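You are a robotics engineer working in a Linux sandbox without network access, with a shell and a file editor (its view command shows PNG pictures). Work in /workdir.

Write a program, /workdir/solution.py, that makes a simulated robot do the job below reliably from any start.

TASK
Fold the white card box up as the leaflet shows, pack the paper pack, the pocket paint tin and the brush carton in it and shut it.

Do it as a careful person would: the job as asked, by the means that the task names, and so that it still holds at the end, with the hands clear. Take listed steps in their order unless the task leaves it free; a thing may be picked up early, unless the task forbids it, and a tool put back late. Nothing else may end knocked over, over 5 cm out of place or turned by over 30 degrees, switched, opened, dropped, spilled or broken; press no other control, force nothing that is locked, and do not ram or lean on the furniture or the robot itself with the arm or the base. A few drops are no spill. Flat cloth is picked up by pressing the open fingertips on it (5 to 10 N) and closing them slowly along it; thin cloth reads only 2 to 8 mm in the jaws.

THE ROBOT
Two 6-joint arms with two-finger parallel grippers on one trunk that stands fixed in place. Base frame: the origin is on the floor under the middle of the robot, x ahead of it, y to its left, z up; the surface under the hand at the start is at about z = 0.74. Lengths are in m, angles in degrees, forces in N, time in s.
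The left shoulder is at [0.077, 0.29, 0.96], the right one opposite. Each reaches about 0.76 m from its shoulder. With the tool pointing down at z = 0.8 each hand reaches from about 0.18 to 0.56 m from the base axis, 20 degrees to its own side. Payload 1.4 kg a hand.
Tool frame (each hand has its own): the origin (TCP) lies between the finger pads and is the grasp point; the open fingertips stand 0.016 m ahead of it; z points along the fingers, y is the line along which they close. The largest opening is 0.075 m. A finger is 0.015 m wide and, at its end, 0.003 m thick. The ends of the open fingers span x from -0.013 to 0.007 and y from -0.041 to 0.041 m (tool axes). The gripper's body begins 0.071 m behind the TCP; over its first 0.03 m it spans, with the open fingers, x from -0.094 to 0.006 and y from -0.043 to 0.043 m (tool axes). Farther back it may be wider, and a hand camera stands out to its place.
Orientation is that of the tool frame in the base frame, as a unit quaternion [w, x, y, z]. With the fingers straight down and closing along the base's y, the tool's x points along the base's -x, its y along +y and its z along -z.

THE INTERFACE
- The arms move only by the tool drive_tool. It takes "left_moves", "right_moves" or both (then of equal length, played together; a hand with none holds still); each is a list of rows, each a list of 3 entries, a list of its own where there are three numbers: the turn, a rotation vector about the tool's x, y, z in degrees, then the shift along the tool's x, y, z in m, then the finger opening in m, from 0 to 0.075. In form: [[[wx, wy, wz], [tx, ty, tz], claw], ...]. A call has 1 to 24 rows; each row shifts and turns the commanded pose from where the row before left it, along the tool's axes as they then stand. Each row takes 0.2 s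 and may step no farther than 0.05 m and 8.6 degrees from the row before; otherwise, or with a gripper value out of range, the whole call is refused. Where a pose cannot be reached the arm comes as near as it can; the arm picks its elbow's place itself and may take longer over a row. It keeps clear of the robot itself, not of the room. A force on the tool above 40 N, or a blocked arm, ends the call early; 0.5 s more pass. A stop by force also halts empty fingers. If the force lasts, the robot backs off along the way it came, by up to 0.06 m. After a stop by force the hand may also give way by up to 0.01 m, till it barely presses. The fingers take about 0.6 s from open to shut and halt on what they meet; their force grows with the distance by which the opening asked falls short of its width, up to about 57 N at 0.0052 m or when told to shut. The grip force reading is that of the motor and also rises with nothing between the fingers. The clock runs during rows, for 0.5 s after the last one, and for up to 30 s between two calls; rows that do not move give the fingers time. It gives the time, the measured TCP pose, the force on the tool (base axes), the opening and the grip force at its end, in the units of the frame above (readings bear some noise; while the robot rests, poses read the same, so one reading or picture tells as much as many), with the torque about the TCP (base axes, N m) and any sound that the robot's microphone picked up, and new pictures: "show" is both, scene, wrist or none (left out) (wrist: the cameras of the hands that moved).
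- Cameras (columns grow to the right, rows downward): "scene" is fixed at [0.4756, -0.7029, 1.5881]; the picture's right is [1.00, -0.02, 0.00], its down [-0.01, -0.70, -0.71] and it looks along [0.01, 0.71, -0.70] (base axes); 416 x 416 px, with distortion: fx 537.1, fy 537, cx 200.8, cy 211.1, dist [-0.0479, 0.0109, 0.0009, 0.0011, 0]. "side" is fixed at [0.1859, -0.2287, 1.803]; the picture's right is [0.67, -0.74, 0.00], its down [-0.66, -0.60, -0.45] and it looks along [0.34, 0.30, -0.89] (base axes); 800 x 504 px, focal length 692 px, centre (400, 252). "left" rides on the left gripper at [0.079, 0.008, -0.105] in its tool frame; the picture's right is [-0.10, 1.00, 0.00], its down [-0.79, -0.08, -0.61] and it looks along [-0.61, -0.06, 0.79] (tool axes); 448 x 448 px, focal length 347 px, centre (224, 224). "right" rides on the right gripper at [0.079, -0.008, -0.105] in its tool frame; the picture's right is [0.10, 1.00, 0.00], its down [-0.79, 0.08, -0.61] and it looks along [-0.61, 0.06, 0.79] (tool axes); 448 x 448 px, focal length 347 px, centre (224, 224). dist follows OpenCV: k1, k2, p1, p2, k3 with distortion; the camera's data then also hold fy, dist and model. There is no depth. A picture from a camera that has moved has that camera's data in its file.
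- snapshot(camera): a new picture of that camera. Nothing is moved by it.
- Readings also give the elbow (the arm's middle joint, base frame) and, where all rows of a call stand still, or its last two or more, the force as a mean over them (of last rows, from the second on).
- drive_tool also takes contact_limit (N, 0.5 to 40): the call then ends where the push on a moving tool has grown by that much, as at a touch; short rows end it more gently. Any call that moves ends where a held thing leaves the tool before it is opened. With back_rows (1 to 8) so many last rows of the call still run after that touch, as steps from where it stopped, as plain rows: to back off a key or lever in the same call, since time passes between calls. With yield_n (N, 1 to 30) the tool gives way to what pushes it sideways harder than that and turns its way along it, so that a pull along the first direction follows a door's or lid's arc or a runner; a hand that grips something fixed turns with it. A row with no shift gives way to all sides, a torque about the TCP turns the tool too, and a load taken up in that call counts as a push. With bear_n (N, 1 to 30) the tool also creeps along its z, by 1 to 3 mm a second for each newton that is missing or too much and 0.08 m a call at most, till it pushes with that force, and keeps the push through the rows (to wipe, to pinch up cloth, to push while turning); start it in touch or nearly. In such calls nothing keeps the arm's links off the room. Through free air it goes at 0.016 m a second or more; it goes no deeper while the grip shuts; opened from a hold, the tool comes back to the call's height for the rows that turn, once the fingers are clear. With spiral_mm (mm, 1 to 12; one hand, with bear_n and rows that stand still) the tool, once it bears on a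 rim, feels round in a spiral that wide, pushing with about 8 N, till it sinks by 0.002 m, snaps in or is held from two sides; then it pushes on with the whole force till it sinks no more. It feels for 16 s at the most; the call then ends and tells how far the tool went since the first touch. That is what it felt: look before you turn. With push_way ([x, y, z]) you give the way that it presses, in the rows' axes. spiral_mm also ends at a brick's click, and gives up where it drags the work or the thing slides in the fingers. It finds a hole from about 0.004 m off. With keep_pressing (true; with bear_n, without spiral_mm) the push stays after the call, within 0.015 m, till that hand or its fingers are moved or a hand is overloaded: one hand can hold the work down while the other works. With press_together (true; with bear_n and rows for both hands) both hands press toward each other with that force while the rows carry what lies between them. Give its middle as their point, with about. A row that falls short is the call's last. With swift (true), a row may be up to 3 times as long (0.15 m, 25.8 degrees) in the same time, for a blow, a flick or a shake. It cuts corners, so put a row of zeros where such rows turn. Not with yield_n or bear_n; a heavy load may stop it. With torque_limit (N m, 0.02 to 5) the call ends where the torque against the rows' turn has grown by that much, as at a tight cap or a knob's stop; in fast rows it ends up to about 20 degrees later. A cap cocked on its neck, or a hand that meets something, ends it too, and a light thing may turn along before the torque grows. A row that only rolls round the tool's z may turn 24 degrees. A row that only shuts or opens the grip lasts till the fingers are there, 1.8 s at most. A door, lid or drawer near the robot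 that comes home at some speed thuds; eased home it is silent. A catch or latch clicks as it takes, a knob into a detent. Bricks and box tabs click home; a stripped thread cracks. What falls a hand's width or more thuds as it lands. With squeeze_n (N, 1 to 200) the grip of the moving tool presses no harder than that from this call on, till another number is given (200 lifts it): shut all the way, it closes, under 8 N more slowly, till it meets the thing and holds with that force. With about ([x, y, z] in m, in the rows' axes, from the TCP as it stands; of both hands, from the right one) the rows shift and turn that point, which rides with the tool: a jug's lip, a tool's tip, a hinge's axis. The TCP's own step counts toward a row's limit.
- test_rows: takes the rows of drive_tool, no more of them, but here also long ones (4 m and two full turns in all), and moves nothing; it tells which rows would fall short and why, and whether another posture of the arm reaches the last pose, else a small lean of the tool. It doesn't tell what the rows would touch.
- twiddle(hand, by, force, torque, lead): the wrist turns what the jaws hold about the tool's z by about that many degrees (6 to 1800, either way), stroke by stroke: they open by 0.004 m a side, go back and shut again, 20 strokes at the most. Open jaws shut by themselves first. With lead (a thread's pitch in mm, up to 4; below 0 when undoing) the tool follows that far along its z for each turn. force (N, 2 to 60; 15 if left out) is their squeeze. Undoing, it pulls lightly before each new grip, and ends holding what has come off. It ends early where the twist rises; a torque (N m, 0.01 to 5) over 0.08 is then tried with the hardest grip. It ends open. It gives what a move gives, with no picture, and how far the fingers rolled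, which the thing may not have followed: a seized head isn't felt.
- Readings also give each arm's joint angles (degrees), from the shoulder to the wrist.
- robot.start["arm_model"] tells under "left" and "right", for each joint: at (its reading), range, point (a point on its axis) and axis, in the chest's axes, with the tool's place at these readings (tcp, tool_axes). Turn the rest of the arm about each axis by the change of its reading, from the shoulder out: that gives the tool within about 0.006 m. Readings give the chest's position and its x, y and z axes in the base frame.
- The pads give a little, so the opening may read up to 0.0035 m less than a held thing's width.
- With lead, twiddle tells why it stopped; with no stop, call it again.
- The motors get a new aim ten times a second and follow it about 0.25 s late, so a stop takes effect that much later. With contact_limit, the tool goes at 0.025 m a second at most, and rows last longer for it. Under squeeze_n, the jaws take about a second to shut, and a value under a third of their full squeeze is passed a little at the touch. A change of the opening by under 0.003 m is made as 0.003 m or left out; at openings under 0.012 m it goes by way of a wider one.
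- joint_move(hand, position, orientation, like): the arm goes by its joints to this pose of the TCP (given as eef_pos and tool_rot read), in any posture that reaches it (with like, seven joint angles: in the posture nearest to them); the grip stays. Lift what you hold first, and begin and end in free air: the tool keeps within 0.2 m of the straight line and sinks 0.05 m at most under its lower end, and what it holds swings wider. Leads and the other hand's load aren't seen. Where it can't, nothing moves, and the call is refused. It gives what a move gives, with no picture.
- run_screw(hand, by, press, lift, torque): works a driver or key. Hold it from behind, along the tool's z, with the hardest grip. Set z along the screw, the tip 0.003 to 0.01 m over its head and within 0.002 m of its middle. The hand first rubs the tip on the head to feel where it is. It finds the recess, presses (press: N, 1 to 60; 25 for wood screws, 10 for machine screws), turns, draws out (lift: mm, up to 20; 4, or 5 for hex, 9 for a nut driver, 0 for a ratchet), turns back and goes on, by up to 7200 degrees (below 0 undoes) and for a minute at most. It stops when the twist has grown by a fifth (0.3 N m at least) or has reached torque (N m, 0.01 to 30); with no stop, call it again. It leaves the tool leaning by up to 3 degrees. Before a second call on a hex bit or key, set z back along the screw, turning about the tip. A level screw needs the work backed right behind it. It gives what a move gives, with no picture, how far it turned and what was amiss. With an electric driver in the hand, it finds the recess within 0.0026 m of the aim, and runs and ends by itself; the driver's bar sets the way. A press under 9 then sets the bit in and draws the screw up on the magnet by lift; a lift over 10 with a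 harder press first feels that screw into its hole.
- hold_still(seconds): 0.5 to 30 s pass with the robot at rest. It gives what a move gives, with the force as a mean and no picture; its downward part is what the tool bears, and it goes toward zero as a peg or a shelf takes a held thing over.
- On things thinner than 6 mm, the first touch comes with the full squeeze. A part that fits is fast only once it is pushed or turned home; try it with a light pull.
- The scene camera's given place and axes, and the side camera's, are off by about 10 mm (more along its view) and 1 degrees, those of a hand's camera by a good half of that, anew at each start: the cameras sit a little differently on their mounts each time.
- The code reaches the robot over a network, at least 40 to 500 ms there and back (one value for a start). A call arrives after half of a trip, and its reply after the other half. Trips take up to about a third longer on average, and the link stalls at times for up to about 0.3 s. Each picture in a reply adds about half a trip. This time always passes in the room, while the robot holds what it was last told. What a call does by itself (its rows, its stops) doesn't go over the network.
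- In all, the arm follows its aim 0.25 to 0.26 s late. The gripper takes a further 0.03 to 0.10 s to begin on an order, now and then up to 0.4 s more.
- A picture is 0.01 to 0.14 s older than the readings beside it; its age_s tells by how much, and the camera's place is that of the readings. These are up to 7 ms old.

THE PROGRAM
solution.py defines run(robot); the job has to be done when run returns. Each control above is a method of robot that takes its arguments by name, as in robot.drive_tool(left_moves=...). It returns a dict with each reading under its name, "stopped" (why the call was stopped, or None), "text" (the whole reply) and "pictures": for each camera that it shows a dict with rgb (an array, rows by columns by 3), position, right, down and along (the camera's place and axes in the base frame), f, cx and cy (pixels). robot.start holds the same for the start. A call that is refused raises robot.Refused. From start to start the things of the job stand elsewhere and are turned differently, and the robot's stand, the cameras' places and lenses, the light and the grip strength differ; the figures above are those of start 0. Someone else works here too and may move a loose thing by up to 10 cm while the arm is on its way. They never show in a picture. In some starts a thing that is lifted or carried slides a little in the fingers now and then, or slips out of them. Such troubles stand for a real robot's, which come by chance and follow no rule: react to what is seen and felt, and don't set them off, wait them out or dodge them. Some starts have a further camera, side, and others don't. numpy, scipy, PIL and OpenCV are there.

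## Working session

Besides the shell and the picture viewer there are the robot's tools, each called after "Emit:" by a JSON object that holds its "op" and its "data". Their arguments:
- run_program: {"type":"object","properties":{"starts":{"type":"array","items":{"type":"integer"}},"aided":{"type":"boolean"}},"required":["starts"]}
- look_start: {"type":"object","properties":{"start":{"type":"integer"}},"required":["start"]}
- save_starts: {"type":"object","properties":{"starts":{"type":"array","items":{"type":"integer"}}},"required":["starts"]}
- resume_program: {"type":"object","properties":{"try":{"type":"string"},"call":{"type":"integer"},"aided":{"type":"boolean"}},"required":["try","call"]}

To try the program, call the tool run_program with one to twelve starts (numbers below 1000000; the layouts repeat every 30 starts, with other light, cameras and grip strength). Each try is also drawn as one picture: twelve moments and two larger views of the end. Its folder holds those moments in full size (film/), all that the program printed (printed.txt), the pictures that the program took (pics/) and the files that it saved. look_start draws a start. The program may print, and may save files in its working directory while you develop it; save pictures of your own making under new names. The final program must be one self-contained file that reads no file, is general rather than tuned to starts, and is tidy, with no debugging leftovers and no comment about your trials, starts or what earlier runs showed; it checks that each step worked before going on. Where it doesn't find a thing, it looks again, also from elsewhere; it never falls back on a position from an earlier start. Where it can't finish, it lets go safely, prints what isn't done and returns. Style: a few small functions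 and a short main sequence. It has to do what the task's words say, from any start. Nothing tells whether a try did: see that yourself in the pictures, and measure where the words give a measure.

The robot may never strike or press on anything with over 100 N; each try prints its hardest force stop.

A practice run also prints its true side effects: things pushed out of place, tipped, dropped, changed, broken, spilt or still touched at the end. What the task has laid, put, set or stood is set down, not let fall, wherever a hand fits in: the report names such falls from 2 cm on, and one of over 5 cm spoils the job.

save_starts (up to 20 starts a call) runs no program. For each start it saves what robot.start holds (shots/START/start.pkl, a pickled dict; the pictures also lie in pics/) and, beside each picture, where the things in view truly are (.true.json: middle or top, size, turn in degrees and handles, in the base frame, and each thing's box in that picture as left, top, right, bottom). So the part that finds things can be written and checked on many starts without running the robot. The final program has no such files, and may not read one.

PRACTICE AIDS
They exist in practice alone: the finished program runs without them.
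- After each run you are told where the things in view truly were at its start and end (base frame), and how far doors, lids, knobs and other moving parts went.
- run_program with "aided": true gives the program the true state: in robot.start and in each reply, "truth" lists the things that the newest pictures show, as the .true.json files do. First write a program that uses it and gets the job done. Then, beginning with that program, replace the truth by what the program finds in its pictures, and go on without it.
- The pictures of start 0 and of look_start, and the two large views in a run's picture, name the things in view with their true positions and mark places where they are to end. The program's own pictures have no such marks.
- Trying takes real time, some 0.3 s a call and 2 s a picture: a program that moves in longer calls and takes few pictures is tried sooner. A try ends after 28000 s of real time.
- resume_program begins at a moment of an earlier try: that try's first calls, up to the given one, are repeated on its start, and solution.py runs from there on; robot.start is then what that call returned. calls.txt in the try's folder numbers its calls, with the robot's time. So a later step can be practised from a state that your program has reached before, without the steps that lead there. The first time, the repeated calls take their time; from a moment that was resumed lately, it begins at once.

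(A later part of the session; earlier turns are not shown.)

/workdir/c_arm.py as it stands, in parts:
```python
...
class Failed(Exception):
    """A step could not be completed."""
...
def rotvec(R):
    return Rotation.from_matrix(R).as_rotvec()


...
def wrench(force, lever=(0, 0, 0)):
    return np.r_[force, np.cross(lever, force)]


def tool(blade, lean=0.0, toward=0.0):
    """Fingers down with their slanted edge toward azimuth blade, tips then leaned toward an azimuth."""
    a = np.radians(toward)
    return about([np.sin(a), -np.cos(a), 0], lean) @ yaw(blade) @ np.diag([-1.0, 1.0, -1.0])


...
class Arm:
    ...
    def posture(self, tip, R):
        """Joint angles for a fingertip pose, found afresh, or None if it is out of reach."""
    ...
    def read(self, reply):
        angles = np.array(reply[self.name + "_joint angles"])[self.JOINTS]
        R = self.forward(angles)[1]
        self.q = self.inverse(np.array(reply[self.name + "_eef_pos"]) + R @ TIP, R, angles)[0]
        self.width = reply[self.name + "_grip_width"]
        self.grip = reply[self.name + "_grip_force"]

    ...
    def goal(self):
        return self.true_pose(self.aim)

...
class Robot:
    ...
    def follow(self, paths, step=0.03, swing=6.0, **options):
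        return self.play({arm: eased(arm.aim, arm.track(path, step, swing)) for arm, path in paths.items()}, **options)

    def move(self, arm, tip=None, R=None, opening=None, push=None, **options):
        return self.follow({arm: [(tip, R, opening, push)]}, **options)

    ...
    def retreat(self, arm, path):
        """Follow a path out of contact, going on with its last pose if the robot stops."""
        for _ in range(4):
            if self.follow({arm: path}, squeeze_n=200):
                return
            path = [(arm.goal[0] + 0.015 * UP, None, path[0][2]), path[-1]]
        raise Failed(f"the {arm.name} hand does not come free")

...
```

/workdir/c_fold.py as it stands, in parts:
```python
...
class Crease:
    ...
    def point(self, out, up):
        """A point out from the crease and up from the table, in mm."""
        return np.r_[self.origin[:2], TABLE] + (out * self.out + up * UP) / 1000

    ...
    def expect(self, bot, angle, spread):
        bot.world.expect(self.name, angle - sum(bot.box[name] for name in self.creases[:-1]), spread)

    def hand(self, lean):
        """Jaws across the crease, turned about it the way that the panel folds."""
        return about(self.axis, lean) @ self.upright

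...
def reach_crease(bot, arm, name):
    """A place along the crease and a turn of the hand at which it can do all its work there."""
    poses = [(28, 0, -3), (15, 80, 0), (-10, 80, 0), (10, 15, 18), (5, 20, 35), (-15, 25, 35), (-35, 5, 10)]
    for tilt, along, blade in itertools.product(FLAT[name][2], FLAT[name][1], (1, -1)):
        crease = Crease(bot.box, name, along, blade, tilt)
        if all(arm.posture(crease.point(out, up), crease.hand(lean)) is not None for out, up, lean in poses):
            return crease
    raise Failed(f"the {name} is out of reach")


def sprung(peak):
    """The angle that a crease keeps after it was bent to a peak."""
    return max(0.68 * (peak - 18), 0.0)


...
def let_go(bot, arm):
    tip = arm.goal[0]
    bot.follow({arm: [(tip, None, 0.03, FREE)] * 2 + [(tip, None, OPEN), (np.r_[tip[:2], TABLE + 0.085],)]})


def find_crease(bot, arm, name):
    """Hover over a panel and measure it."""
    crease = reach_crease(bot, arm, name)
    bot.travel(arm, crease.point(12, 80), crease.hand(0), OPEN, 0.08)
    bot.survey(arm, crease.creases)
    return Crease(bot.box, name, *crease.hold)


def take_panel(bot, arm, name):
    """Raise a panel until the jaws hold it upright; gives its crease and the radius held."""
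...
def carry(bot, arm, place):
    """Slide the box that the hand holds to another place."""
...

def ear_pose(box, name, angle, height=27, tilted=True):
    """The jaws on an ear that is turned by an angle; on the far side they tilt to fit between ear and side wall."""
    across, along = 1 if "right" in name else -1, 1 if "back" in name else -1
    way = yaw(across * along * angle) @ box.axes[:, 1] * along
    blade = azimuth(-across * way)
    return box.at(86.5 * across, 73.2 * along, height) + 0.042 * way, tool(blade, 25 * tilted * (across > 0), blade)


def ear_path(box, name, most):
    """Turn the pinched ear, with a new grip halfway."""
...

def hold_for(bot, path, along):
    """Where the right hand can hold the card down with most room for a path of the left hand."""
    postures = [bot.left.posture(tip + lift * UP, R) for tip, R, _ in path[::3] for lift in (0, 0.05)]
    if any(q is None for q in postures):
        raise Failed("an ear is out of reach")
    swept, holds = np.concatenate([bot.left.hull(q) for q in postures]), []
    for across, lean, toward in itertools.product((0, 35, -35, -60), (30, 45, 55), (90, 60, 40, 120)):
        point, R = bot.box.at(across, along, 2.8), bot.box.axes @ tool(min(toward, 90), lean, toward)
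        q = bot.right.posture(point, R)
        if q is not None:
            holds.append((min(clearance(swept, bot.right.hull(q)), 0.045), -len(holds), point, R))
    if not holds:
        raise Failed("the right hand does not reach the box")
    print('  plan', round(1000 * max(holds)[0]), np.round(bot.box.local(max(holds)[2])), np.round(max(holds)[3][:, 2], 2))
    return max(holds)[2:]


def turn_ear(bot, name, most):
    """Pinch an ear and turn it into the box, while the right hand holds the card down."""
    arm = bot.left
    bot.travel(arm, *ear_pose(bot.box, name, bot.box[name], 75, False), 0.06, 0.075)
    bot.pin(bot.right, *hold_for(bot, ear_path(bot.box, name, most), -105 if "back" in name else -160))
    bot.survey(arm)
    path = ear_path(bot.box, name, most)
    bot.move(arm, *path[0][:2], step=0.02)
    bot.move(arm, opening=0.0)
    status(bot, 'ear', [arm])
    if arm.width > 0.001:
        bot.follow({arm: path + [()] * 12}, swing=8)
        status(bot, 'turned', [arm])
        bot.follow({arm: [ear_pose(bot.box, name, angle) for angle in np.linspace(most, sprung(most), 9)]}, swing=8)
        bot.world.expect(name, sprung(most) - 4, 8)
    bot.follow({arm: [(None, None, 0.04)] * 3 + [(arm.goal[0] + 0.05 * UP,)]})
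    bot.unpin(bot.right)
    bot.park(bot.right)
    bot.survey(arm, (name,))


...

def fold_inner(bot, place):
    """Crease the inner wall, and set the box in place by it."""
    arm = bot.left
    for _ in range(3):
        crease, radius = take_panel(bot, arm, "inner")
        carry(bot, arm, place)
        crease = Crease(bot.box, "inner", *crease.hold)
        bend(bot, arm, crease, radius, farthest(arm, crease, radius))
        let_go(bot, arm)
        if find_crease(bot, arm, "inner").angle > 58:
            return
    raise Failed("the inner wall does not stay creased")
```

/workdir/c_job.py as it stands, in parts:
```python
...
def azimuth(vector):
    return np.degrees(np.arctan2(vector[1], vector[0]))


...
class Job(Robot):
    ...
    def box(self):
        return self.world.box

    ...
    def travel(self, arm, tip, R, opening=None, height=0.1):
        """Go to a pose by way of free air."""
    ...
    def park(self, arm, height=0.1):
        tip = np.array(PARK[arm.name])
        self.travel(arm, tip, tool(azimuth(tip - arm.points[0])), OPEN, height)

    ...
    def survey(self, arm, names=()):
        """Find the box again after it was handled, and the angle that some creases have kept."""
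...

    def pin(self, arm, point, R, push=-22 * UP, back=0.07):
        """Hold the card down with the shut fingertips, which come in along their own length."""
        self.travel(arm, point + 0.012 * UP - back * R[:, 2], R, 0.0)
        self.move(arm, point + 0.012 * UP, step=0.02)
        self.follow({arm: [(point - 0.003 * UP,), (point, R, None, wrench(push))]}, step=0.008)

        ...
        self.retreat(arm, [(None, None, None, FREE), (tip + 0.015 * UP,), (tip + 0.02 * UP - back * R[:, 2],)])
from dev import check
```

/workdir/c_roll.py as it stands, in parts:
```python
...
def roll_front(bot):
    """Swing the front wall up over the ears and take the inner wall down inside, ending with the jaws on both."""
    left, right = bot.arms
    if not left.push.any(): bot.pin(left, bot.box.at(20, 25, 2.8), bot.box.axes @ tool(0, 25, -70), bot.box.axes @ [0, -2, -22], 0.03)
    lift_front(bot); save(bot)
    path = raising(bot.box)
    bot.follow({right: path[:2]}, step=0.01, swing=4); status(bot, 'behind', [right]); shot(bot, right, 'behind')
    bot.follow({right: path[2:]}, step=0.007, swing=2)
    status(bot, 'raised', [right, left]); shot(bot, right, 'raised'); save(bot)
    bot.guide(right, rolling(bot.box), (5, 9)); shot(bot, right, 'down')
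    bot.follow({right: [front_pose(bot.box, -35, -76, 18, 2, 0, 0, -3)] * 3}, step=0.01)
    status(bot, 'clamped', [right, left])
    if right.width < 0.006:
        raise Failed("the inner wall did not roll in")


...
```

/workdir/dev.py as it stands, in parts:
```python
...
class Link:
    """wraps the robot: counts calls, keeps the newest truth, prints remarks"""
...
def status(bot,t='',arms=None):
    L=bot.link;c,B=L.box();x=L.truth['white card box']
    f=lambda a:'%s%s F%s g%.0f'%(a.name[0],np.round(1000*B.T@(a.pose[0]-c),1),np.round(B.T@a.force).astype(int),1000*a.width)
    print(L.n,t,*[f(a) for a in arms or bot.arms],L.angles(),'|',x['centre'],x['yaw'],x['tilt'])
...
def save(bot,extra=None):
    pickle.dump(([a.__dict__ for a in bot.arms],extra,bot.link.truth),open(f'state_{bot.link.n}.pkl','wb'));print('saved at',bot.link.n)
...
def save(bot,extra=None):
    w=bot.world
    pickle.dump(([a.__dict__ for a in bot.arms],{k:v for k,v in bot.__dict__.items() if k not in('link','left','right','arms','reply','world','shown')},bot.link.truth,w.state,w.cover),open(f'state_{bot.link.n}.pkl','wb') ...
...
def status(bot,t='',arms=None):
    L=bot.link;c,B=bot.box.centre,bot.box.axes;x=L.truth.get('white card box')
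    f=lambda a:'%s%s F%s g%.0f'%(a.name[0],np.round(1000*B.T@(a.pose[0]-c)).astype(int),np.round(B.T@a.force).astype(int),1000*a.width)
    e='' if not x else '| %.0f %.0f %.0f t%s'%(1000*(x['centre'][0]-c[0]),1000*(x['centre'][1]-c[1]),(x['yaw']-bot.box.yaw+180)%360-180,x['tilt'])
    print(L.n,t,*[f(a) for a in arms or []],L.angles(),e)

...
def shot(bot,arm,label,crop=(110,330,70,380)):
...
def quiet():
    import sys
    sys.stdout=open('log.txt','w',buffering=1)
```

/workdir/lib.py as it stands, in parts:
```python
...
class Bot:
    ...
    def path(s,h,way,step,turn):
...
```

```bash
cd /workdir && python3 - <<'E'
import re
s=open('c_fold.py').read()
a=s.index('def hold_for');b=s.index('def turn_ear')
s=s[:a]+s[b:]
s=s.replace('''    bot.pin(bot.right, *hold_for(bot, ear_path(bot.box, name, most), -105 if "back" in name else -160))
''','''    hold = bot.box.at(-40 if "right" in name else 40, -105 if "back" in name else -160, 2.8)
    bot.pin(bot.right, hold, bot.box.axes @ tool(0, 45, 60))
''')
s=s.replace("height=27, tilted=True","height=29, tilted=True").replace("+ 0.042 * way","+ 0.046 * way")
s=s.replace("bot.travel(arm, crease.point(12, 80), crease.hand(0), OPEN, 0.08)","bot.travel(arm, crease.point(12 if crease.angle < 60 else -45, 80), crease.hand(0), OPEN, 0.08)")
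s=s.replace("(-10, 80, 0), (10, 15, 18)","(-45, 80, 0), (10, 15, 18)")
s=s.replace("status(bot, 'turned', [arm])","status(bot, 'turned', bot.arms); shot(bot, arm, 'turned', None)")
open('c_fold.py','w').write(s)
E
grep -n "def turn_ear" -A24 c_fold.py
```

```text
248:def turn_ear(bot, name, most):
249-    """Pinch an ear and turn it into the box, while the right hand holds the card down."""
250-    arm = bot.left
251-    bot.travel(arm, *ear_pose(bot.box, name, bot.box[name], 75, False), 0.06, 0.075)
252-    hold = bot.box.at(-40 if "right" in name else 40, -105 if "back" in name else -160, 2.8)
253-    bot.pin(bot.right, hold, bot.box.axes @ tool(0, 45, 60))
254-    bot.survey(arm)
255-    path = ear_path(bot.box, name, most)
256-    bot.move(arm, *path[0][:2], step=0.02)
257-    bot.move(arm, opening=0.0)
258-    status(bot, 'ear', [arm])
259-    if arm.width > 0.001:
260-        bot.follow({arm: path + [()] * 12}, swing=8)
261-        status(bot, 'turned', bot.arms); shot(bot, arm, 'turned', None)
262-        bot.follow({arm: [ear_pose(bot.box, name, angle) for angle in np.linspace(most, sprung(most), 9)]}, swing=8)
263-        bot.world.expect(name, sprung(most) - 4, 8)
264-    bot.follow({arm: [(None, None, 0.04)] * 3 + [(arm.goal[0] + 0.05 * UP,)]})
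265-    bot.unpin(bot.right)
266-    bot.park(bot.right)
267-    bot.survey(arm, (name,))
268-
269-
270-def fold_ear(bot, name, wanted):
271-    for again in range(3):
272-        turn_ear(bot, name, wanted + 67 + 4 * again)
```

Emit:
{"op": "resume_program", "data": {"try": "066_start18", "call": 128, "aided": true}}

```text
start 18: the program crashed; ended at 404 s after 81 calls; force stops 0; side effects: none; picture: runs/073_start18/film.png
truly, at the start (base frame, m): white card box middle [0.425, 0.082, 0.741], turned 0.0 degrees; paper pack middle [0.293, -0.107, 0.748], turned 147.0 degrees; white card box inside top [0.425, 0.083, 0.743], turned 0.0 degrees; pocket paint tin middle [0.311, -0.221, 0.749], turned -162.0 degrees; brush carton middle [0.585, -0.137, 0.748], turned -134.0 degrees; white card box left side middle [0.313, 0.081, 0.741], turned to 0.0 degrees (shut 90.0, open 0.0); white card box left back ear middle [0.313, 0.182, 0.741], turned to 0.0 degrees (shut 90.0, open 0.0); white card box left front ear middle [0.313, -0.021, 0.741], turned to -0.0 degrees (shut 90.0, open 0.0); white card box back wall middle [0.424, 0.183, 0.741], turned to -0.0 degrees (shut 90.0, open 0.0); white card box front wall middle [0.425, -0.02, 0.741], turned to -0.0 degrees (shut 90.0, open 0.0); white card box wall top middle [0.425, -0.049, 0.741], turned to -0.0 degrees (shut 90.0, open 0.0); white card box left lid wing middle [0.323, 0.283, 0.741], turned to 0.0 degrees (shut 90.0, open 0.0); white card box inner wall middle [0.425, -0.077, 0.741], turned to -0.0 degrees (shut 90.0, open 0.0); white card box lid middle [0.424, 0.28, 0.741], turned to 0.0 degrees (shut 90.0, open 0.0); white card box right side middle [0.536, 0.082, 0.741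], turned to 0.0 degrees (shut 90.0, open 0.0); white card box right back ear middle [0.536, 0.183, 0.741], turned to 0.0 degrees (shut 90.0, open 0.0)
truly, at the end (base frame, m): white card box middle [0.457, 0.161, 0.742], turned 51.0 degrees; paper pack middle [0.293, -0.107, 0.748], turned 147.0 degrees; white card box inside top [0.455, 0.162, 0.743], turned 51.0 degrees; pocket paint tin middle [0.311, -0.221, 0.749], turned -162.0 degrees; brush carton middle [0.585, -0.137, 0.748], turned -134.0 degrees; white card box left side middle [0.399, 0.091, 0.766], turned to 80.2 degrees (shut 90.0, open 0.0); white card box left front ear middle [0.479, 0.026, 0.766], turned to -0.2 degrees (shut 90.0, open 0.0); white card box front wall middle [0.536, 0.097, 0.742], turned to 0.6 degrees (shut 90.0, open 0.0); white card box wall top middle [0.558, 0.079, 0.742], turned to 0.0 degrees (shut 90.0, open 0.0); white card box left back ear middle [0.359, 0.159, 0.771], turned to 88.1 degrees (shut 90.0, open 0.0); white card box inner wall middle [0.579, 0.061, 0.742], turned to -0.1 degrees (shut 90.0, open 0.0); white card box right side middle [0.513, 0.231, 0.767], turned to 82.2 degrees (shut 90.0, open 0.0); white card box right front ear middle [0.593, 0.166, 0.766], turned to 0.2 degrees (shut 90.0, open 0.0); white card box back wall middle [0.378, 0.225, 0.742], turned to -0.2 degrees (shut 90.0, open 0.0); white card box right back ear middle [0.429, 0.273, 0.769], turned to 47.5 degrees (shut 90.0, open 0.0); white card box left lid wing middle [0.237, 0.21, 0.742], turned to 0.8 degrees (shut 90.0, open 0.0)
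truly, parts that move: white card box left side turns from 90 (shut) to 0 (open) degrees: 0 at the start, 0 to 90.1 on the way, 80.2 at the end; white card box left back ear turns from 90 (shut) to 0 (open) degrees: 0 at the start, -0.6 to 157 on the way, 88.1 at the end; white card box left front ear turns from 90 (shut) to 0 (open) degrees: -0 at the start, -0.2 to -0 on the way, -0.2 at the end; white card box back wall turns from 90 (shut) to 0 (open) degrees: -0 at the start, -1.2 to 0.1 on the way, -0.2 at the end; white card box front wall turns from 90 (shut) to 0 (open) degrees: -0 at the start, -0 to 0.6 on the way, 0.6 at the end; white card box wall top turns from 90 (shut) to 0 (open) degrees: -0 at the start, -0 to 0.3 on the way, 0 at the end; white card box left lid wing turns from 90 (shut) to 0 (open) degrees: 0 at the start, 0 to 0.8 on the way, 0.8 at the end; white card box inner wall turns from 90 (shut) to 0 (open) degrees: -0 at the start, -0.1 to -0 on the way, -0.1 at the end
Traceback (most recent call last):
  File "solution.py", line 8, in run
    for n,a in(('left back ear',91),('right back ear',91),('right front ear',85),('left front ear',85)): fold_ear(bot,n,a)
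                                                                                                         ~~~~~~~~^^^^^^^^^
  File "/workdir/c_fold.py", line 275, in fold_ear
    raise Failed(f"the {name} does not stay folded")
c_arm.Failed: the right front ear does not stay folded
```

```bash
cd /workdir && cat runs/073_start18/log.txt | cut -c1-200
```

```text
136 see at 359 200 -0 
138 ear l(-87,121,28)F(0,-1,-6)g2 L=90 | 14 -1 -1 t0
140 turned l(-68,30,29)F(0,0,-0)g2 r(33,-111,0)F(0,0,-21)g0 LB=157 | 15 -1 -1 t0
148 see LB 88/88 at 359 201 -0 
  ! 151 right hand out of reach, approached as far as the arm can: row 3 (row 3: the arm would meet the robot's body; short by 0.005 m and 0.0 degrees)
  ! 152 right hand out of reach, approached as far as the arm can: row 1 (row 1: the arm would meet the robot's body; short by 0.024 m and 1.0 degrees)
  ! 153 right hand out of reach, approached as far as the arm can: row 1 (row 1: the arm would meet the robot's body; short by 0.013 m and 1.0 degrees)
155 see at 359 201 -0 
157 ear l(87,120,29)F(1,2,-4)g2 L=80 LB=88 R=90 | 18 -2 0 t0
160 turned l(65,30,28)F(0,0,2)g2 r(-67,-149,70)F(14,42,-62)g0 RB=108 | 98 -43 49 t1
167 see RB 92/48 at 359 201 -0 [0. 0. 0. 0.]
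  ! 170 right hand out of reach, approached as far as the arm can: row 2 (row 2: the arm would meet the robot's body; short by 0.004 m and 0.0 degrees)
  ! 171 right hand out of reach, approached as far as the arm can: row 1 (row 1: the arm would meet the robot's body; short by 0.025 m and 1.0 degrees)
  ! 172 right hand out of reach, approached as far as the arm can: row 1 (row 1: the arm would meet the robot's body; short by 0.012 m and 1.0 degrees)
174 see at 359 201 -0 [0. 0.]
176 ear l(85,-119,30)F(0,-2,-5)g0 R=82 RB=48 | 98 -40 51 t0
181 see RF 0/0 at 359 201 -0 [0. 0. 0. 0.]
  ! 184 right hand out of reach, approached as far as the arm can: row 3 (row 3: the arm would meet the robot's body; short by 0.005 m and 0.0 degrees)
  ! 185 right hand out of reach, approached as far as the arm can: row 1 (row 1: the arm would meet the robot's body; short by 0.024 m and 1.0 degrees)
  ! 186 right hand out of reach, approached as far as the arm can: row 1 (row 1: the arm would meet the robot's body; short by 0.013 m and 1.0 degrees)
188 see at 359 201 -0 [0. 0.]
190 ear l(85,-120,30)F(0,-2,-5)g0  | 98 -40 51 t0
195 see RF 6/0 at 359 201 -0 [0. 0. 0. 0.]
  ! 198 right hand out of reach, approached as far as the arm can: row 3 (row 3: the arm would meet the robot's body; short by 0.005 m and 0.0 degrees)
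  ! 199 right hand out of reach, approached as far as the arm can: row 1 (row 1: the arm would meet the robot's body; short by 0.024 m and 1.0 degrees)
  ! 200 right hand out of reach, approached as far as the arm can: row 1 (row 1: the arm would meet the robot's body; short by 0.014 m and 1.0 degrees)
202 see at 359 201 -0 [0. 0.]
204 ear l(81,-120,28)F(0,-2,-5)g0  | 98 -40 51 t0
209 see RF 6/0 at 359 201 -0 [0. 0. 0. 0.]
```

View /workdir/runs/073_start18/shots.png

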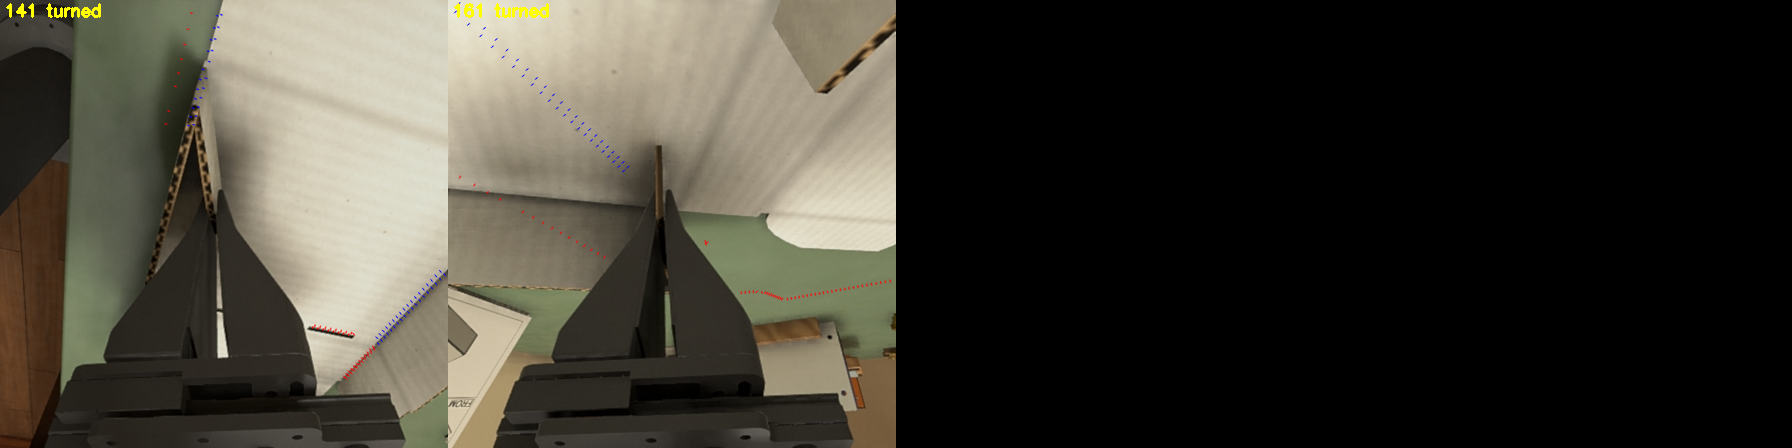

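```bash
cd /workdir && cp solution.py s_main.py && cat > solution.py <<'E'
import sys; sys.path.insert(0,'/workdir')
from c_lid import *
from dev import *
def run(robot):
    quiet()
    bot=Job(Link(robot));L,R=bot.arms
    bot.park(L)
    bot.travel(R,np.array([0.36,-0.05,0.95]),tool(0))
    p0,R0=R.command;out=[]
    def rows(poses):
        p,Q=p0,R0;r=[]
        for p1,Q1 in poses:
            r.append([np.degrees(rotvec(Q.T@Q1)).tolist(),(Q.T@(p1-Q1@TIP-p+Q@TIP)).tolist(),0.0]);p,Q=p1,Q1
        return r
    for Q,lab in ((tool(0),'down'),(tool(0,45,60),'lean')):
      for y in (-0.12,-0.06,0.0,0.06):
        for z in (0.745,0.80,0.86):
            lo,hi=0.12,0.40
            for _ in range(6):
                x=(lo+hi)/2
                t=robot.test_rows(right_moves=rows([(np.array([0.40,y,z]),Q),(np.array([x,y,z]),Q)]))['text']
                if 'body' in t: lo=x;why=t
                else: hi=x
            q=R.posture(np.array([hi,y,z]),Q);out.append(q)
            print(lab,y,z,round(hi,3),np.round(np.array([hi,y,z])+Q@[0.095,0,-0.115],3))
    print(why)
    pickle.dump(out,open('body.pkl','wb'))
E
```

```text
(no output)
```

Emit:
{"op": "run_program", "data": {"starts": [18]}}

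```text
start 18: the program ran to its end; ended at 23 s after 146 calls; force stops 0; side effects: none; picture: runs/074_start18/film.png
truly, at the start (base frame, m): white card box middle [0.425, 0.082, 0.741], turned 0.0 degrees; paper pack middle [0.293, -0.107, 0.748], turned 147.0 degrees; white card box inside top [0.425, 0.083, 0.743], turned 0.0 degrees; pocket paint tin middle [0.311, -0.221, 0.749], turned -162.0 degrees; brush carton middle [0.585, -0.137, 0.748], turned -134.0 degrees; white card box left side middle [0.313, 0.081, 0.741], turned to 0.0 degrees (shut 90.0, open 0.0); white card box left back ear middle [0.313, 0.182, 0.741], turned to 0.0 degrees (shut 90.0, open 0.0); white card box left front ear middle [0.313, -0.021, 0.741], turned to -0.0 degrees (shut 90.0, open 0.0); white card box back wall middle [0.424, 0.183, 0.741], turned to -0.0 degrees (shut 90.0, open 0.0); white card box front wall middle [0.425, -0.02, 0.741], turned to -0.0 degrees (shut 90.0, open 0.0); white card box wall top middle [0.425, -0.049, 0.741], turned to -0.0 degrees (shut 90.0, open 0.0); white card box left lid wing middle [0.323, 0.283, 0.741], turned to 0.0 degrees (shut 90.0, open 0.0); white card box inner wall middle [0.425, -0.077, 0.741], turned to -0.0 degrees (shut 90.0, open 0.0); white card box lid middle [0.424, 0.28, 0.741], turned to 0.0 degrees (shut 90.0, open 0.0); white card box right side middle [0.536, 0.082, 0.741], turned to 0.0 degrees (shut 90.0, open 0.0); white card box right back ear middle [0.536, 0.183, 0.741], turned to 0.0 degrees (shut 90.0, open 0.0)
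truly, at the end (base frame, m): white card box middle [0.425, 0.082, 0.741], turned 0.0 degrees; paper pack middle [0.293, -0.107, 0.748], turned 147.0 degrees; white card box inside top [0.425, 0.083, 0.743], turned 0.0 degrees; pocket paint tin middle [0.311, -0.221, 0.749], turned -162.0 degrees; brush carton middle [0.585, -0.137, 0.748], turned -134.0 degrees; white card box left front ear middle [0.313, -0.021, 0.741], turned to -0.0 degrees (shut 90.0, open 0.0); white card box wall top middle [0.425, -0.049, 0.741], turned to -0.0 degrees (shut 90.0, open 0.0); white card box inner wall middle [0.425, -0.077, 0.741], turned to -0.0 degrees (shut 90.0, open 0.0); white card box front wall middle [0.425, -0.02, 0.741], turned to -0.0 degrees (shut 90.0, open 0.0); white card box left side middle [0.313, 0.081, 0.741], turned to 0.0 degrees (shut 90.0, open 0.0); white card box right front ear middle [0.536, -0.021, 0.741], turned to -0.0 degrees (shut 90.0, open 0.0); white card box right side middle [0.536, 0.082, 0.741], turned to 0.0 degrees (shut 90.0, open 0.0); white card box left lid wing middle [0.323, 0.283, 0.741], turned to 0.0 degrees (shut 90.0, open 0.0); white card box left back ear middle [0.313, 0.182, 0.741], turned to 0.0 degrees (shut 90.0, open 0.0); white card box back wall middle [0.424, 0.183, 0.741], turned to -0.0 degrees (shut 90.0, open 0.0); white card box lid flap middle [0.424, 0.372, 0.741], turned to 0.0 degrees (shut 90.0, open 0.0)
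truly, parts that move: white card box left side turns from 90 (shut) to 0 (open) degrees: 0 at the start, 0 to 0 on the way, 0 at the end; white card box left back ear turns from 90 (shut) to 0 (open) degrees: 0 at the start, 0 to 0 on the way, 0 at the end; white card box left front ear turns from 90 (shut) to 0 (open) degrees: -0 at the start, -0 to -0 on the way, -0 at the end; white card box back wall turns from 90 (shut) to 0 (open) degrees: -0 at the start, -0 to -0 on the way, -0 at the end; white card box front wall turns from 90 (shut) to 0 (open) degrees: -0 at the start, -0 to -0 on the way, -0 at the end; white card box wall top turns from 90 (shut) to 0 (open) degrees: -0 at the start, -0 to -0 on the way, -0 at the end; white card box left lid wing turns from 90 (shut) to 0 (open) degrees: 0 at the start, 0 to 0 on the way, 0 at the end; white card box inner wall turns from 90 (shut) to 0 (open) degrees: -0 at the start, -0 to -0 on the way, -0 at the end
```

```bash
cd /workdir && cat runs/074_start18/log.txt | cut -c1-300
```

```text
down -0.12 0.745 0.168 [ 0.073 -0.12   0.86 ]
down -0.12 0.8 0.168 [ 0.073 -0.12   0.915]
down -0.12 0.86 0.155 [ 0.06  -0.12   0.975]
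down -0.06 0.745 0.168 [ 0.073 -0.06   0.86 ]
down -0.06 0.8 0.168 [ 0.073 -0.06   0.915]
down -0.06 0.86 0.168 [ 0.073 -0.06   0.975]
down 0.0 0.745 0.168 [0.073 0.    0.86 ]
down 0.0 0.8 0.168 [0.073 0.    0.915]
down 0.0 0.86 0.151 [0.056 0.    0.975]
down 0.06 0.745 0.168 [0.073 0.06  0.86 ]
down 0.06 0.8 0.168 [0.073 0.06  0.915]
down 0.06 0.86 0.124 [0.029 0.06  0.975]
lean -0.12 0.745 0.304 [ 0.175 -0.178  0.793]
lean -0.12 0.8 0.304 [ 0.175 -0.178  0.848]
lean -0.12 0.86 0.177 [ 0.048 -0.178  0.908]
lean -0.06 0.745 0.304 [ 0.175 -0.118  0.793]
lean -0.06 0.8 0.304 [ 0.175 -0.118  0.848]
lean -0.06 0.86 0.177 [ 0.048 -0.118  0.908]
lean 0.0 0.745 0.304 [ 0.175 -0.058  0.793]
lean 0.0 0.8 0.304 [ 0.175 -0.058  0.848]
lean 0.0 0.86 0.177 [ 0.048 -0.058  0.908]
lean 0.06 0.745 0.304 [0.175 0.002 0.793]
lean 0.06 0.8 0.304 [0.175 0.002 0.848]
lean 0.06 0.86 0.177 [0.048 0.002 0.908]
right hand would fall short: row 2 (row 2: the arm would meet the robot's body; short by 0.004 m and 0.0 degrees; no clear posture reaches the last pose from here; it does with the tool turned by [-11.0, 10.0, 3.0] degrees about the base axes)
```

```bash
cd /workdir && python3 - <<'E'
s=open('c_job.py').read()
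a=s.index('    def pin(');b=s.index('from dev import check')
s=s[:a]+'''    def pin(self, arm, point, R, push, way):
        """Hold the card down with the shut fingertips, which come in from the side."""
        self.travel(arm, point + 0.05 * UP - way, R, 0.0)
        if not (self.move(arm, point + 0.012 * UP, step=0.02)
                and self.follow({arm: [(point - 0.003 * UP,), (point, R, None, wrench(push))]}, step=0.008)):
            raise Failed(f"the {arm.name} hand cannot hold the box down")

    def unpin(self, arm, way):
        tip = arm.goal[0]
        self.retreat(arm, [(None, None, None, FREE), (tip + 0.015 * UP,), (tip + 0.07 * UP - way,)])
'''+s[b:]
open('c_job.py','w').write(s)
s=open('c_fold.py').read()
s=s.replace("bot.pin(bot.right, hold, bot.box.axes @ tool(0, 45, 60))","bot.pin(bot.right, hold, bot.box.axes @ tool(0, 45, 60), -22 * UP, 0.055 * bot.box.axes[:, 1])")
s=s.replace("bot.unpin(bot.right)","bot.unpin(bot.right, 0.065 * bot.box.axes[:, 1])")
open('c_fold.py','w').write(s)
s=open('c_roll.py').read()
s=s.replace("    if not left.push.any(): bot.pin(left, bot.box.at(20, 25, 2.8), bot.box.axes @ tool(0, 25, -70), bot.box.axes @ [0, -2, -22], 0.03)",
"    axes = bot.box.axes\n    bot.pin(left, bot.box.at(20, 25, 2.8), axes @ tool(0, 25, -70), axes @ [0, -2, -22], axes @ [0.004, -0.012, 0])")
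open('c_roll.py','w').write(s)
s=open('s_main.py').read()
s=s.replace("    for n,a in((","    take_panel(bot,L,'right side');carry(bot,L,np.array([395,200,0]));let_go(bot,L);w.expect('right side',80,4);bot.survey(L,('right side',));save(bot)\n    for n,a in((")
open('solution.py','w').write(s)
E
```

```text
(no output)
```

Emit:
{"op": "resume_program", "data": {"try": "066_start18", "call": 128, "aided": true}}

```text
start 18: the program crashed; ended at 434 s after 89 calls; force stops 0; side effects: none; picture: runs/075_start18/film.png
truly, at the start (base frame, m): white card box middle [0.425, 0.082, 0.741], turned 0.0 degrees; paper pack middle [0.293, -0.107, 0.748], turned 147.0 degrees; white card box inside top [0.425, 0.083, 0.743], turned 0.0 degrees; pocket paint tin middle [0.311, -0.221, 0.749], turned -162.0 degrees; brush carton middle [0.585, -0.137, 0.748], turned -134.0 degrees; white card box left side middle [0.313, 0.081, 0.741], turned to 0.0 degrees (shut 90.0, open 0.0); white card box left back ear middle [0.313, 0.182, 0.741], turned to 0.0 degrees (shut 90.0, open 0.0); white card box left front ear middle [0.313, -0.021, 0.741], turned to -0.0 degrees (shut 90.0, open 0.0); white card box back wall middle [0.424, 0.183, 0.741], turned to -0.0 degrees (shut 90.0, open 0.0); white card box front wall middle [0.425, -0.02, 0.741], turned to -0.0 degrees (shut 90.0, open 0.0); white card box wall top middle [0.425, -0.049, 0.741], turned to -0.0 degrees (shut 90.0, open 0.0); white card box left lid wing middle [0.323, 0.283, 0.741], turned to 0.0 degrees (shut 90.0, open 0.0); white card box inner wall middle [0.425, -0.077, 0.741], turned to -0.0 degrees (shut 90.0, open 0.0); white card box lid middle [0.424, 0.28, 0.741],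 turned to 0.0 degrees (shut 90.0, open 0.0); white card box right side middle [0.536, 0.082, 0.741], turned to 0.0 degrees (shut 90.0, open 0.0); white card box right back ear middle [0.536, 0.183, 0.741], turned to 0.0 degrees (shut 90.0, open 0.0)
truly, at the end (base frame, m): white card box middle [0.413, 0.212, 0.742], turned 0.0 degrees; paper pack middle [0.293, -0.107, 0.748], turned 147.0 degrees; white card box inside top [0.413, 0.213, 0.743], turned 0.0 degrees; pocket paint tin middle [0.311, -0.221, 0.749], turned -162.0 degrees; brush carton middle [0.585, -0.137, 0.748], turned -134.0 degrees; white card box right back ear middle [0.485, 0.292, 0.775], turned to 74.9 degrees (shut 90.0, open 0.0); white card box back wall middle [0.413, 0.313, 0.742], turned to -0.0 degrees (shut 90.0, open 0.0); white card box left back ear middle [0.35, 0.285, 0.771], turned to 88.5 degrees (shut 90.0, open 0.0); white card box right side middle [0.51, 0.212, 0.765], turned to 66.2 degrees (shut 90.0, open 0.0); white card box left side middle [0.322, 0.212, 0.766], turned to 80.6 degrees (shut 90.0, open 0.0); white card box lid middle [0.412, 0.41, 0.741], turned to 0.0 degrees (shut 90.0, open 0.0); white card box right lid wing middle [0.514, 0.413, 0.742], turned to 0.5 degrees (shut 90.0, open 0.0); white card box front wall middle [0.413, 0.11, 0.741], turned to -0.0 degrees (shut 90.0, open 0.0); white card box right front ear middle [0.51, 0.109, 0.764], turned to 0.2 degrees (shut 90.0, open 0.0); white card box left lid wing middle [0.311, 0.413, 0.742], turned to 0.8 degrees (shut 90.0, open 0.0); white card box left front ear middle [0.322, 0.109, 0.766], turned to -0.2 degrees (shut 90.0, open 0.0)
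truly, parts that move: white card box left side turns from 90 (shut) to 0 (open) degrees: 0 at the start, 0 to 90.2 on the way, 80.6 at the end; white card box left back ear turns from 90 (shut) to 0 (open) degrees: 0 at the start, -0.3 to 157.4 on the way, 88.5 at the end; white card box left front ear turns from 90 (shut) to 0 (open) degrees: -0 at the start, -0.2 to -0 on the way, -0.2 at the end; white card box back wall turns from 90 (shut) to 0 (open) degrees: -0 at the start, -1.8 to 0.7 on the way, -0 at the end; white card box front wall turns from 90 (shut) to 0 (open) degrees: -0 at the start, -3 to 1.8 on the way, -0 at the end; white card box wall top turns from 90 (shut) to 0 (open) degrees: -0 at the start, -0 to 2.5 on the way, 1.3 at the end; white card box left lid wing turns from 90 (shut) to 0 (open) degrees: 0 at the start, 0 to 0.8 on the way, 0.8 at the end; white card box inner wall turns from 90 (shut) to 0 (open) degrees: -0 at the start, -0 to -0 on the way, 0 at the end
Traceback (most recent call last):
  File "solution.py", line 9, in run
    for n,a in(('left back ear',91),('right back ear',91),('right front ear',85),('left front ear',85)): fold_ear(bot,n,a)
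                                                                                                         ~~~~~~~~^^^^^^^^^
  File "/workdir/c_fold.py", line 275, in fold_ear
    raise Failed(f"the {name} does not stay folded")
c_arm.Failed: the right back ear does not stay folded
```

```bash
cd /workdir && cat runs/075_start18/log.txt | cut -c1-170
```

```text
131 see R 81/82 at 357 197 -1 
134 pinched 30 gf55 l(87,30,20)F(0,0,-1)g2 R=90 | 15 0 -1 t0
138 see R 82/82 at 392 200 -1 
saved at 138
146 see at 393 202 -0 
148 ear l(-86,121,29)F(1,-1,-7)g2 L=90 R=82 | 14 -1 -1 t0
150 turned l(-68,31,30)F(0,0,-0)g2 r(34,-111,-0)F(1,1,-21)g0 LB=157 | 15 -1 -1 t0
158 see LB 88/89 at 393 202 -0 
165 see at 396 205 0 
167 ear l(86,119,28)F(1,2,-4)g2 L=81 LB=89 R=90 | 14 -1 -1 t0
170 turned l(50,29,20)F(1,1,-1)g2 r(-47,-109,2)F(0,0,-21)g0 front=-3 R=84 RB=152 | 6 4 3 t1
178 see RB 86/86 at 389 209 2 
185 see at 391 212 3 
187 ear l(40,78,29)F(-0,1,-6)g2 front=-0 RB=85 | 15 -1 -1 t0
189 turned l(71,31,29)F(-0,-0,2)g0 r(-47,-113,2)F(1,1,-22)g0 R=66 | 15 -1 -1 t0
197 see RB 69/69 at 391 212 3 [0.4 1.  0.4 1. ]
204 see at 393 215 3 [0.6 1. ]
206 ear l(42,89,30)F(-0,1,-5)g2 R=80 RB=70 | 20 -4 -3 t2
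209 turned l(74,25,29)F(-0,1,1)g0 r(-46,-112,1)F(0,1,-21)g0 R=66 RB=86 | 20 -4 -3 t0
217 see RB 76/75 at 397 212 1 [0.5 1.  0.5 1. ]
```

View /workdir/runs/075_start18/shots.png

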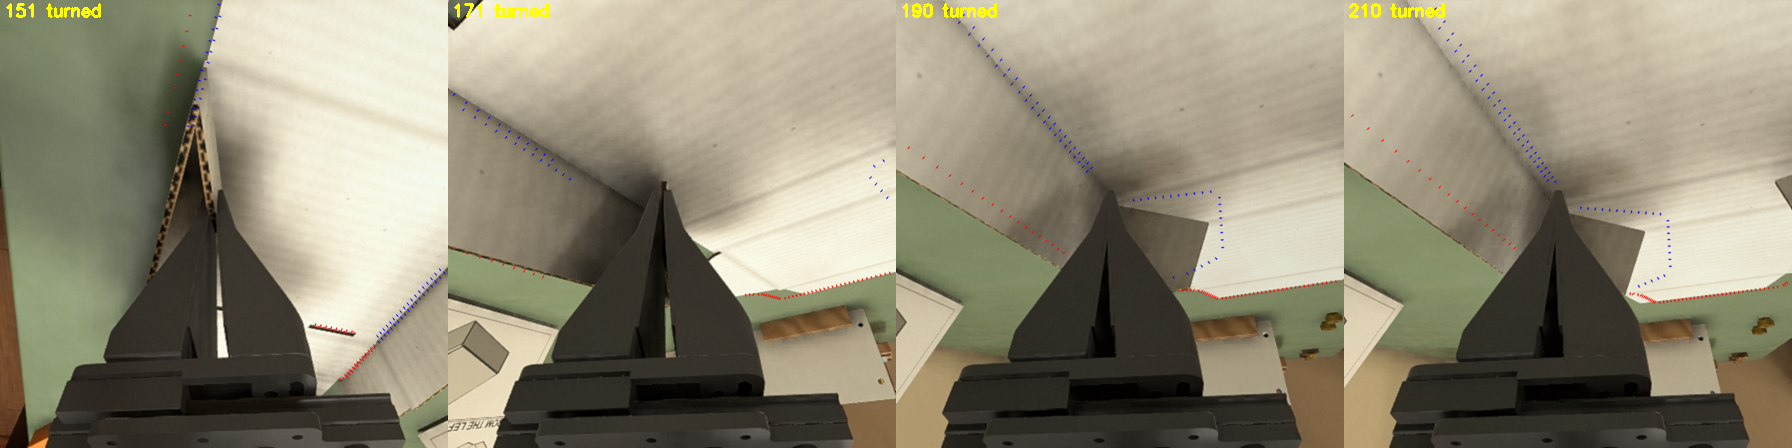

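```bash
cd /workdir && python3 - <<'E'
s=open('c_fold.py').read()
a=s.index('def ear_pose');b=s.index('def fold_inner')
s=s[:a]+'''def ear_line(box, name, angle):
    """The foot of an ear's crease, and the way that the ear points when it is turned by an angle."""
    across, along = 1 if "right" in name else -1, 1 if "back" in name else -1
    return box.at(86.5 * across, 73.2 * along), yaw(across * along * angle) @ box.axes[:, 1] * along


def turn_ear(bot, arm, name, most):
    """Pinch an ear and turn it into the box."""
    def pose(angle, height=0.027):
        foot, way = ear_line(bot.box, name, angle)
        return foot + 0.042 * way + height * UP, tool(azimuth(way if "left" in name else -way))

    bot.move(arm, *pose(bot.box[name]), step=0.02)
    bot.move(arm, opening=0.0)
    status(bot, 'ear', [arm])
    if arm.width > 0.001:
        bot.follow({arm: [pose(angle) for angle in np.linspace(bot.box[name], most, 20)] + [()] * 12}, swing=8)
        status(bot, 'turned', bot.arms)
        bot.follow({arm: [pose(angle) for angle in np.linspace(most, sprung(most), 9)]}, swing=8)
        bot.world.expect(name, sprung(most) - 4, 6)
    bot.follow({arm: [(None, None, 0.04)] * 3 + [(arm.goal[0] + 0.05 * UP,)]})


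def squeeze_ear(bot, arm, name, most):
    """Squeeze an ear toward its side wall, with the jaws round the outside of their corner."""
    def pose(angle, height=0.022, slack=0.0):
        half = np.radians(90 - angle / 2)
        foot, way = ear_line(bot.box, name, 90 + angle / 2)
        return (foot + (0.036 * np.cos(half) - 0.005 - slack / 2) * way + height * UP, tool(azimuth(-way)),
                0.072 * np.sin(half) + CARD + slack, wrench(2 * np.sin(half) * way * (slack == 0)))

    start, rest = bot.box[name], sprung(most) - 4
    bot.follow({arm: [pose(start, 0.075, 0.018), pose(start, 0.022, 0.018)]}, step=0.02, swing=8)
    bot.follow({arm: [pose(angle) for angle in np.linspace(start, most, 12)] + [()] * 15}, swing=8)
    status(bot, 'squeezed', bot.arms); shot(bot, arm, 'squeezed', None)
    bot.follow({arm: [pose(angle, 0.022, 0.004) for angle in np.linspace(most, rest, 7)]
                + [pose(rest, 0.022, 0.018), pose(rest, 0.075, 0.018)]}, swing=8)
    bot.world.expect(name, rest, 6)


def fold_ear(bot, name, wanted):
    """Fold an ear in while the right hand holds the card down; on the far side the fingers do not fit behind it."""
    left, right = bot.arms
    far = "right" in name
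    for again in range(3):
        foot, way = ear_line(bot.box, name, bot.box[name])
        bot.travel(left, foot + 0.042 * way + 0.075 * UP, tool(azimuth(-way if far else way)), 0.06, 0.075)
        axes, most = bot.box.axes, wanted + 69 + 4 * again
        hold = bot.box.at(-40 if far else 40, -105 if "back" in name else -160, 2.8)
        bot.pin(right, hold, axes @ tool(0, 45, 60), -22 * UP, 0.055 * axes[:, 1])
        bot.survey(left)
        if bot.box[name] < 60 or not far:
            turn_ear(bot, left, name, 130 if far else most)
        if bot.box[name] > 60 and far:
            squeeze_ear(bot, left, name, most)
        bot.unpin(right, 0.065 * axes[:, 1])
        bot.park(right)
        bot.survey(left, (name,))
        if bot.box[name] > wanted - 4 - 2 * again:
            return
    raise Failed(f"the {name} does not stay folded")


'''+s[b:]
open('c_fold.py','w').write(s)
s=open('s_main.py').read()
s=s.replace("'066_start18',128","'075_start18',138").replace("ear',91)","ear',92)").replace("ear',85)","ear',86)")
open('solution.py','w').write(s)
E
```

```text
(no output)
```

Emit:
{"op": "resume_program", "data": {"try": "075_start18", "call": 138, "aided": true}}

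```text
start 18: the program ran to its end; ended at 849 s after 311 calls; force stops 0; side effects: kit box front is still touched; kit box inner is still touched; picture: runs/076_start18/film.png
truly, at the start (base frame, m): white card box middle [0.425, 0.082, 0.741], turned 0.0 degrees; paper pack middle [0.293, -0.107, 0.748], turned 147.0 degrees; white card box inside top [0.425, 0.083, 0.743], turned 0.0 degrees; pocket paint tin middle [0.311, -0.221, 0.749], turned -162.0 degrees; brush carton middle [0.585, -0.137, 0.748], turned -134.0 degrees; white card box left side middle [0.313, 0.081, 0.741], turned to 0.0 degrees (shut 90.0, open 0.0); white card box left back ear middle [0.313, 0.182, 0.741], turned to 0.0 degrees (shut 90.0, open 0.0); white card box left front ear middle [0.313, -0.021, 0.741], turned to -0.0 degrees (shut 90.0, open 0.0); white card box back wall middle [0.424, 0.183, 0.741], turned to -0.0 degrees (shut 90.0, open 0.0); white card box front wall middle [0.425, -0.02, 0.741], turned to -0.0 degrees (shut 90.0, open 0.0); white card box wall top middle [0.425, -0.049, 0.741], turned to -0.0 degrees (shut 90.0, open 0.0); white card box left lid wing middle [0.323, 0.283, 0.741], turned to 0.0 degrees (shut 90.0, open 0.0); white card box inner wall middle [0.425, -0.077, 0.741], turned to -0.0 degrees (shut 90.0, open 0.0); white card box lid middle [0.424, 0.28, 0.741], turned to 0.0 degrees (shut 90.0, open 0.0); white card box right side middle [0.536, 0.082, 0.741], turned to 0.0 degrees (shut 90.0, open 0.0); white card box right back ear middle [0.536, 0.183, 0.741], turned to 0.0 degrees (shut 90.0, open 0.0)
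truly, at the end (base frame, m): white card box middle [0.404, 0.176, 0.743], turned -1.0 degrees; paper pack middle [0.293, -0.107, 0.748], turned 147.0 degrees; white card box inside top [0.404, 0.178, 0.745], turned -1.0 degrees; pocket paint tin middle [0.311, -0.221, 0.749], turned -162.0 degrees; brush carton middle [0.585, -0.137, 0.748], turned -134.0 degrees; white card box left front ear middle [0.344, 0.104, 0.767], turned to 89.6 degrees (shut 90.0, open 0.0); white card box inner wall middle [0.402, 0.105, 0.768], turned to 101.2 degrees (shut 90.0, open 0.0); white card box front wall middle [0.402, 0.099, 0.767], turned to 89.7 degrees (shut 90.0, open 0.0); white card box wall top middle [0.402, 0.102, 0.792], turned to 79.2 degrees (shut 90.0, open 0.0); white card box lid flap middle [0.41, 0.435, 0.824], turned to 77.5 degrees (shut 90.0, open 0.0); white card box left side middle [0.317, 0.178, 0.768], turned to 88.8 degrees (shut 90.0, open 0.0); white card box left lid wing middle [0.325, 0.368, 0.801], turned to 87.1 degrees (shut 90.0, open 0.0); white card box lid middle [0.408, 0.368, 0.781], turned to -0.3 degrees (shut 90.0, open 0.0); white card box right side middle [0.491, 0.173, 0.768], turned to 88.9 degrees (shut 90.0, open 0.0); white card box left back ear middle [0.346, 0.25, 0.77], turned to 90.4 degrees (shut 90.0, open 0.0); white card box right lid wing middle [0.489, 0.364, 0.801], turned to 92.1 degrees (shut 90.0, open 0.0)
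truly, parts that move: white card box left side turns from 90 (shut) to 0 (open) degrees: 0 at the start, 0 to 90.2 on the way, 88.8 at the end; white card box left back ear turns from 90 (shut) to 0 (open) degrees: 0 at the start, -0.5 to 160.6 on the way, 90.4 at the end; white card box left front ear turns from 90 (shut) to 0 (open) degrees: -0 at the start, -0.7 to 154.3 on the way, 89.6 at the end; white card box back wall turns from 90 (shut) to 0 (open) degrees: -0 at the start, -2.8 to 0.1 on the way, -2.5 at the end; white card box front wall turns from 90 (shut) to 0 (open) degrees: -0 at the start, -1.6 to 90.7 on the way, 89.7 at the end; white card box wall top turns from 90 (shut) to 0 (open) degrees: -0 at the start, -0.2 to 81.8 on the way, 79.2 at the end; white card box left lid wing turns from 90 (shut) to 0 (open) degrees: 0 at the start, 0 to 151.2 on the way, 87.1 at the end; white card box inner wall turns from 90 (shut) to 0 (open) degrees: -0 at the start, -0 to 133.5 on the way, 101.2 at the end
```

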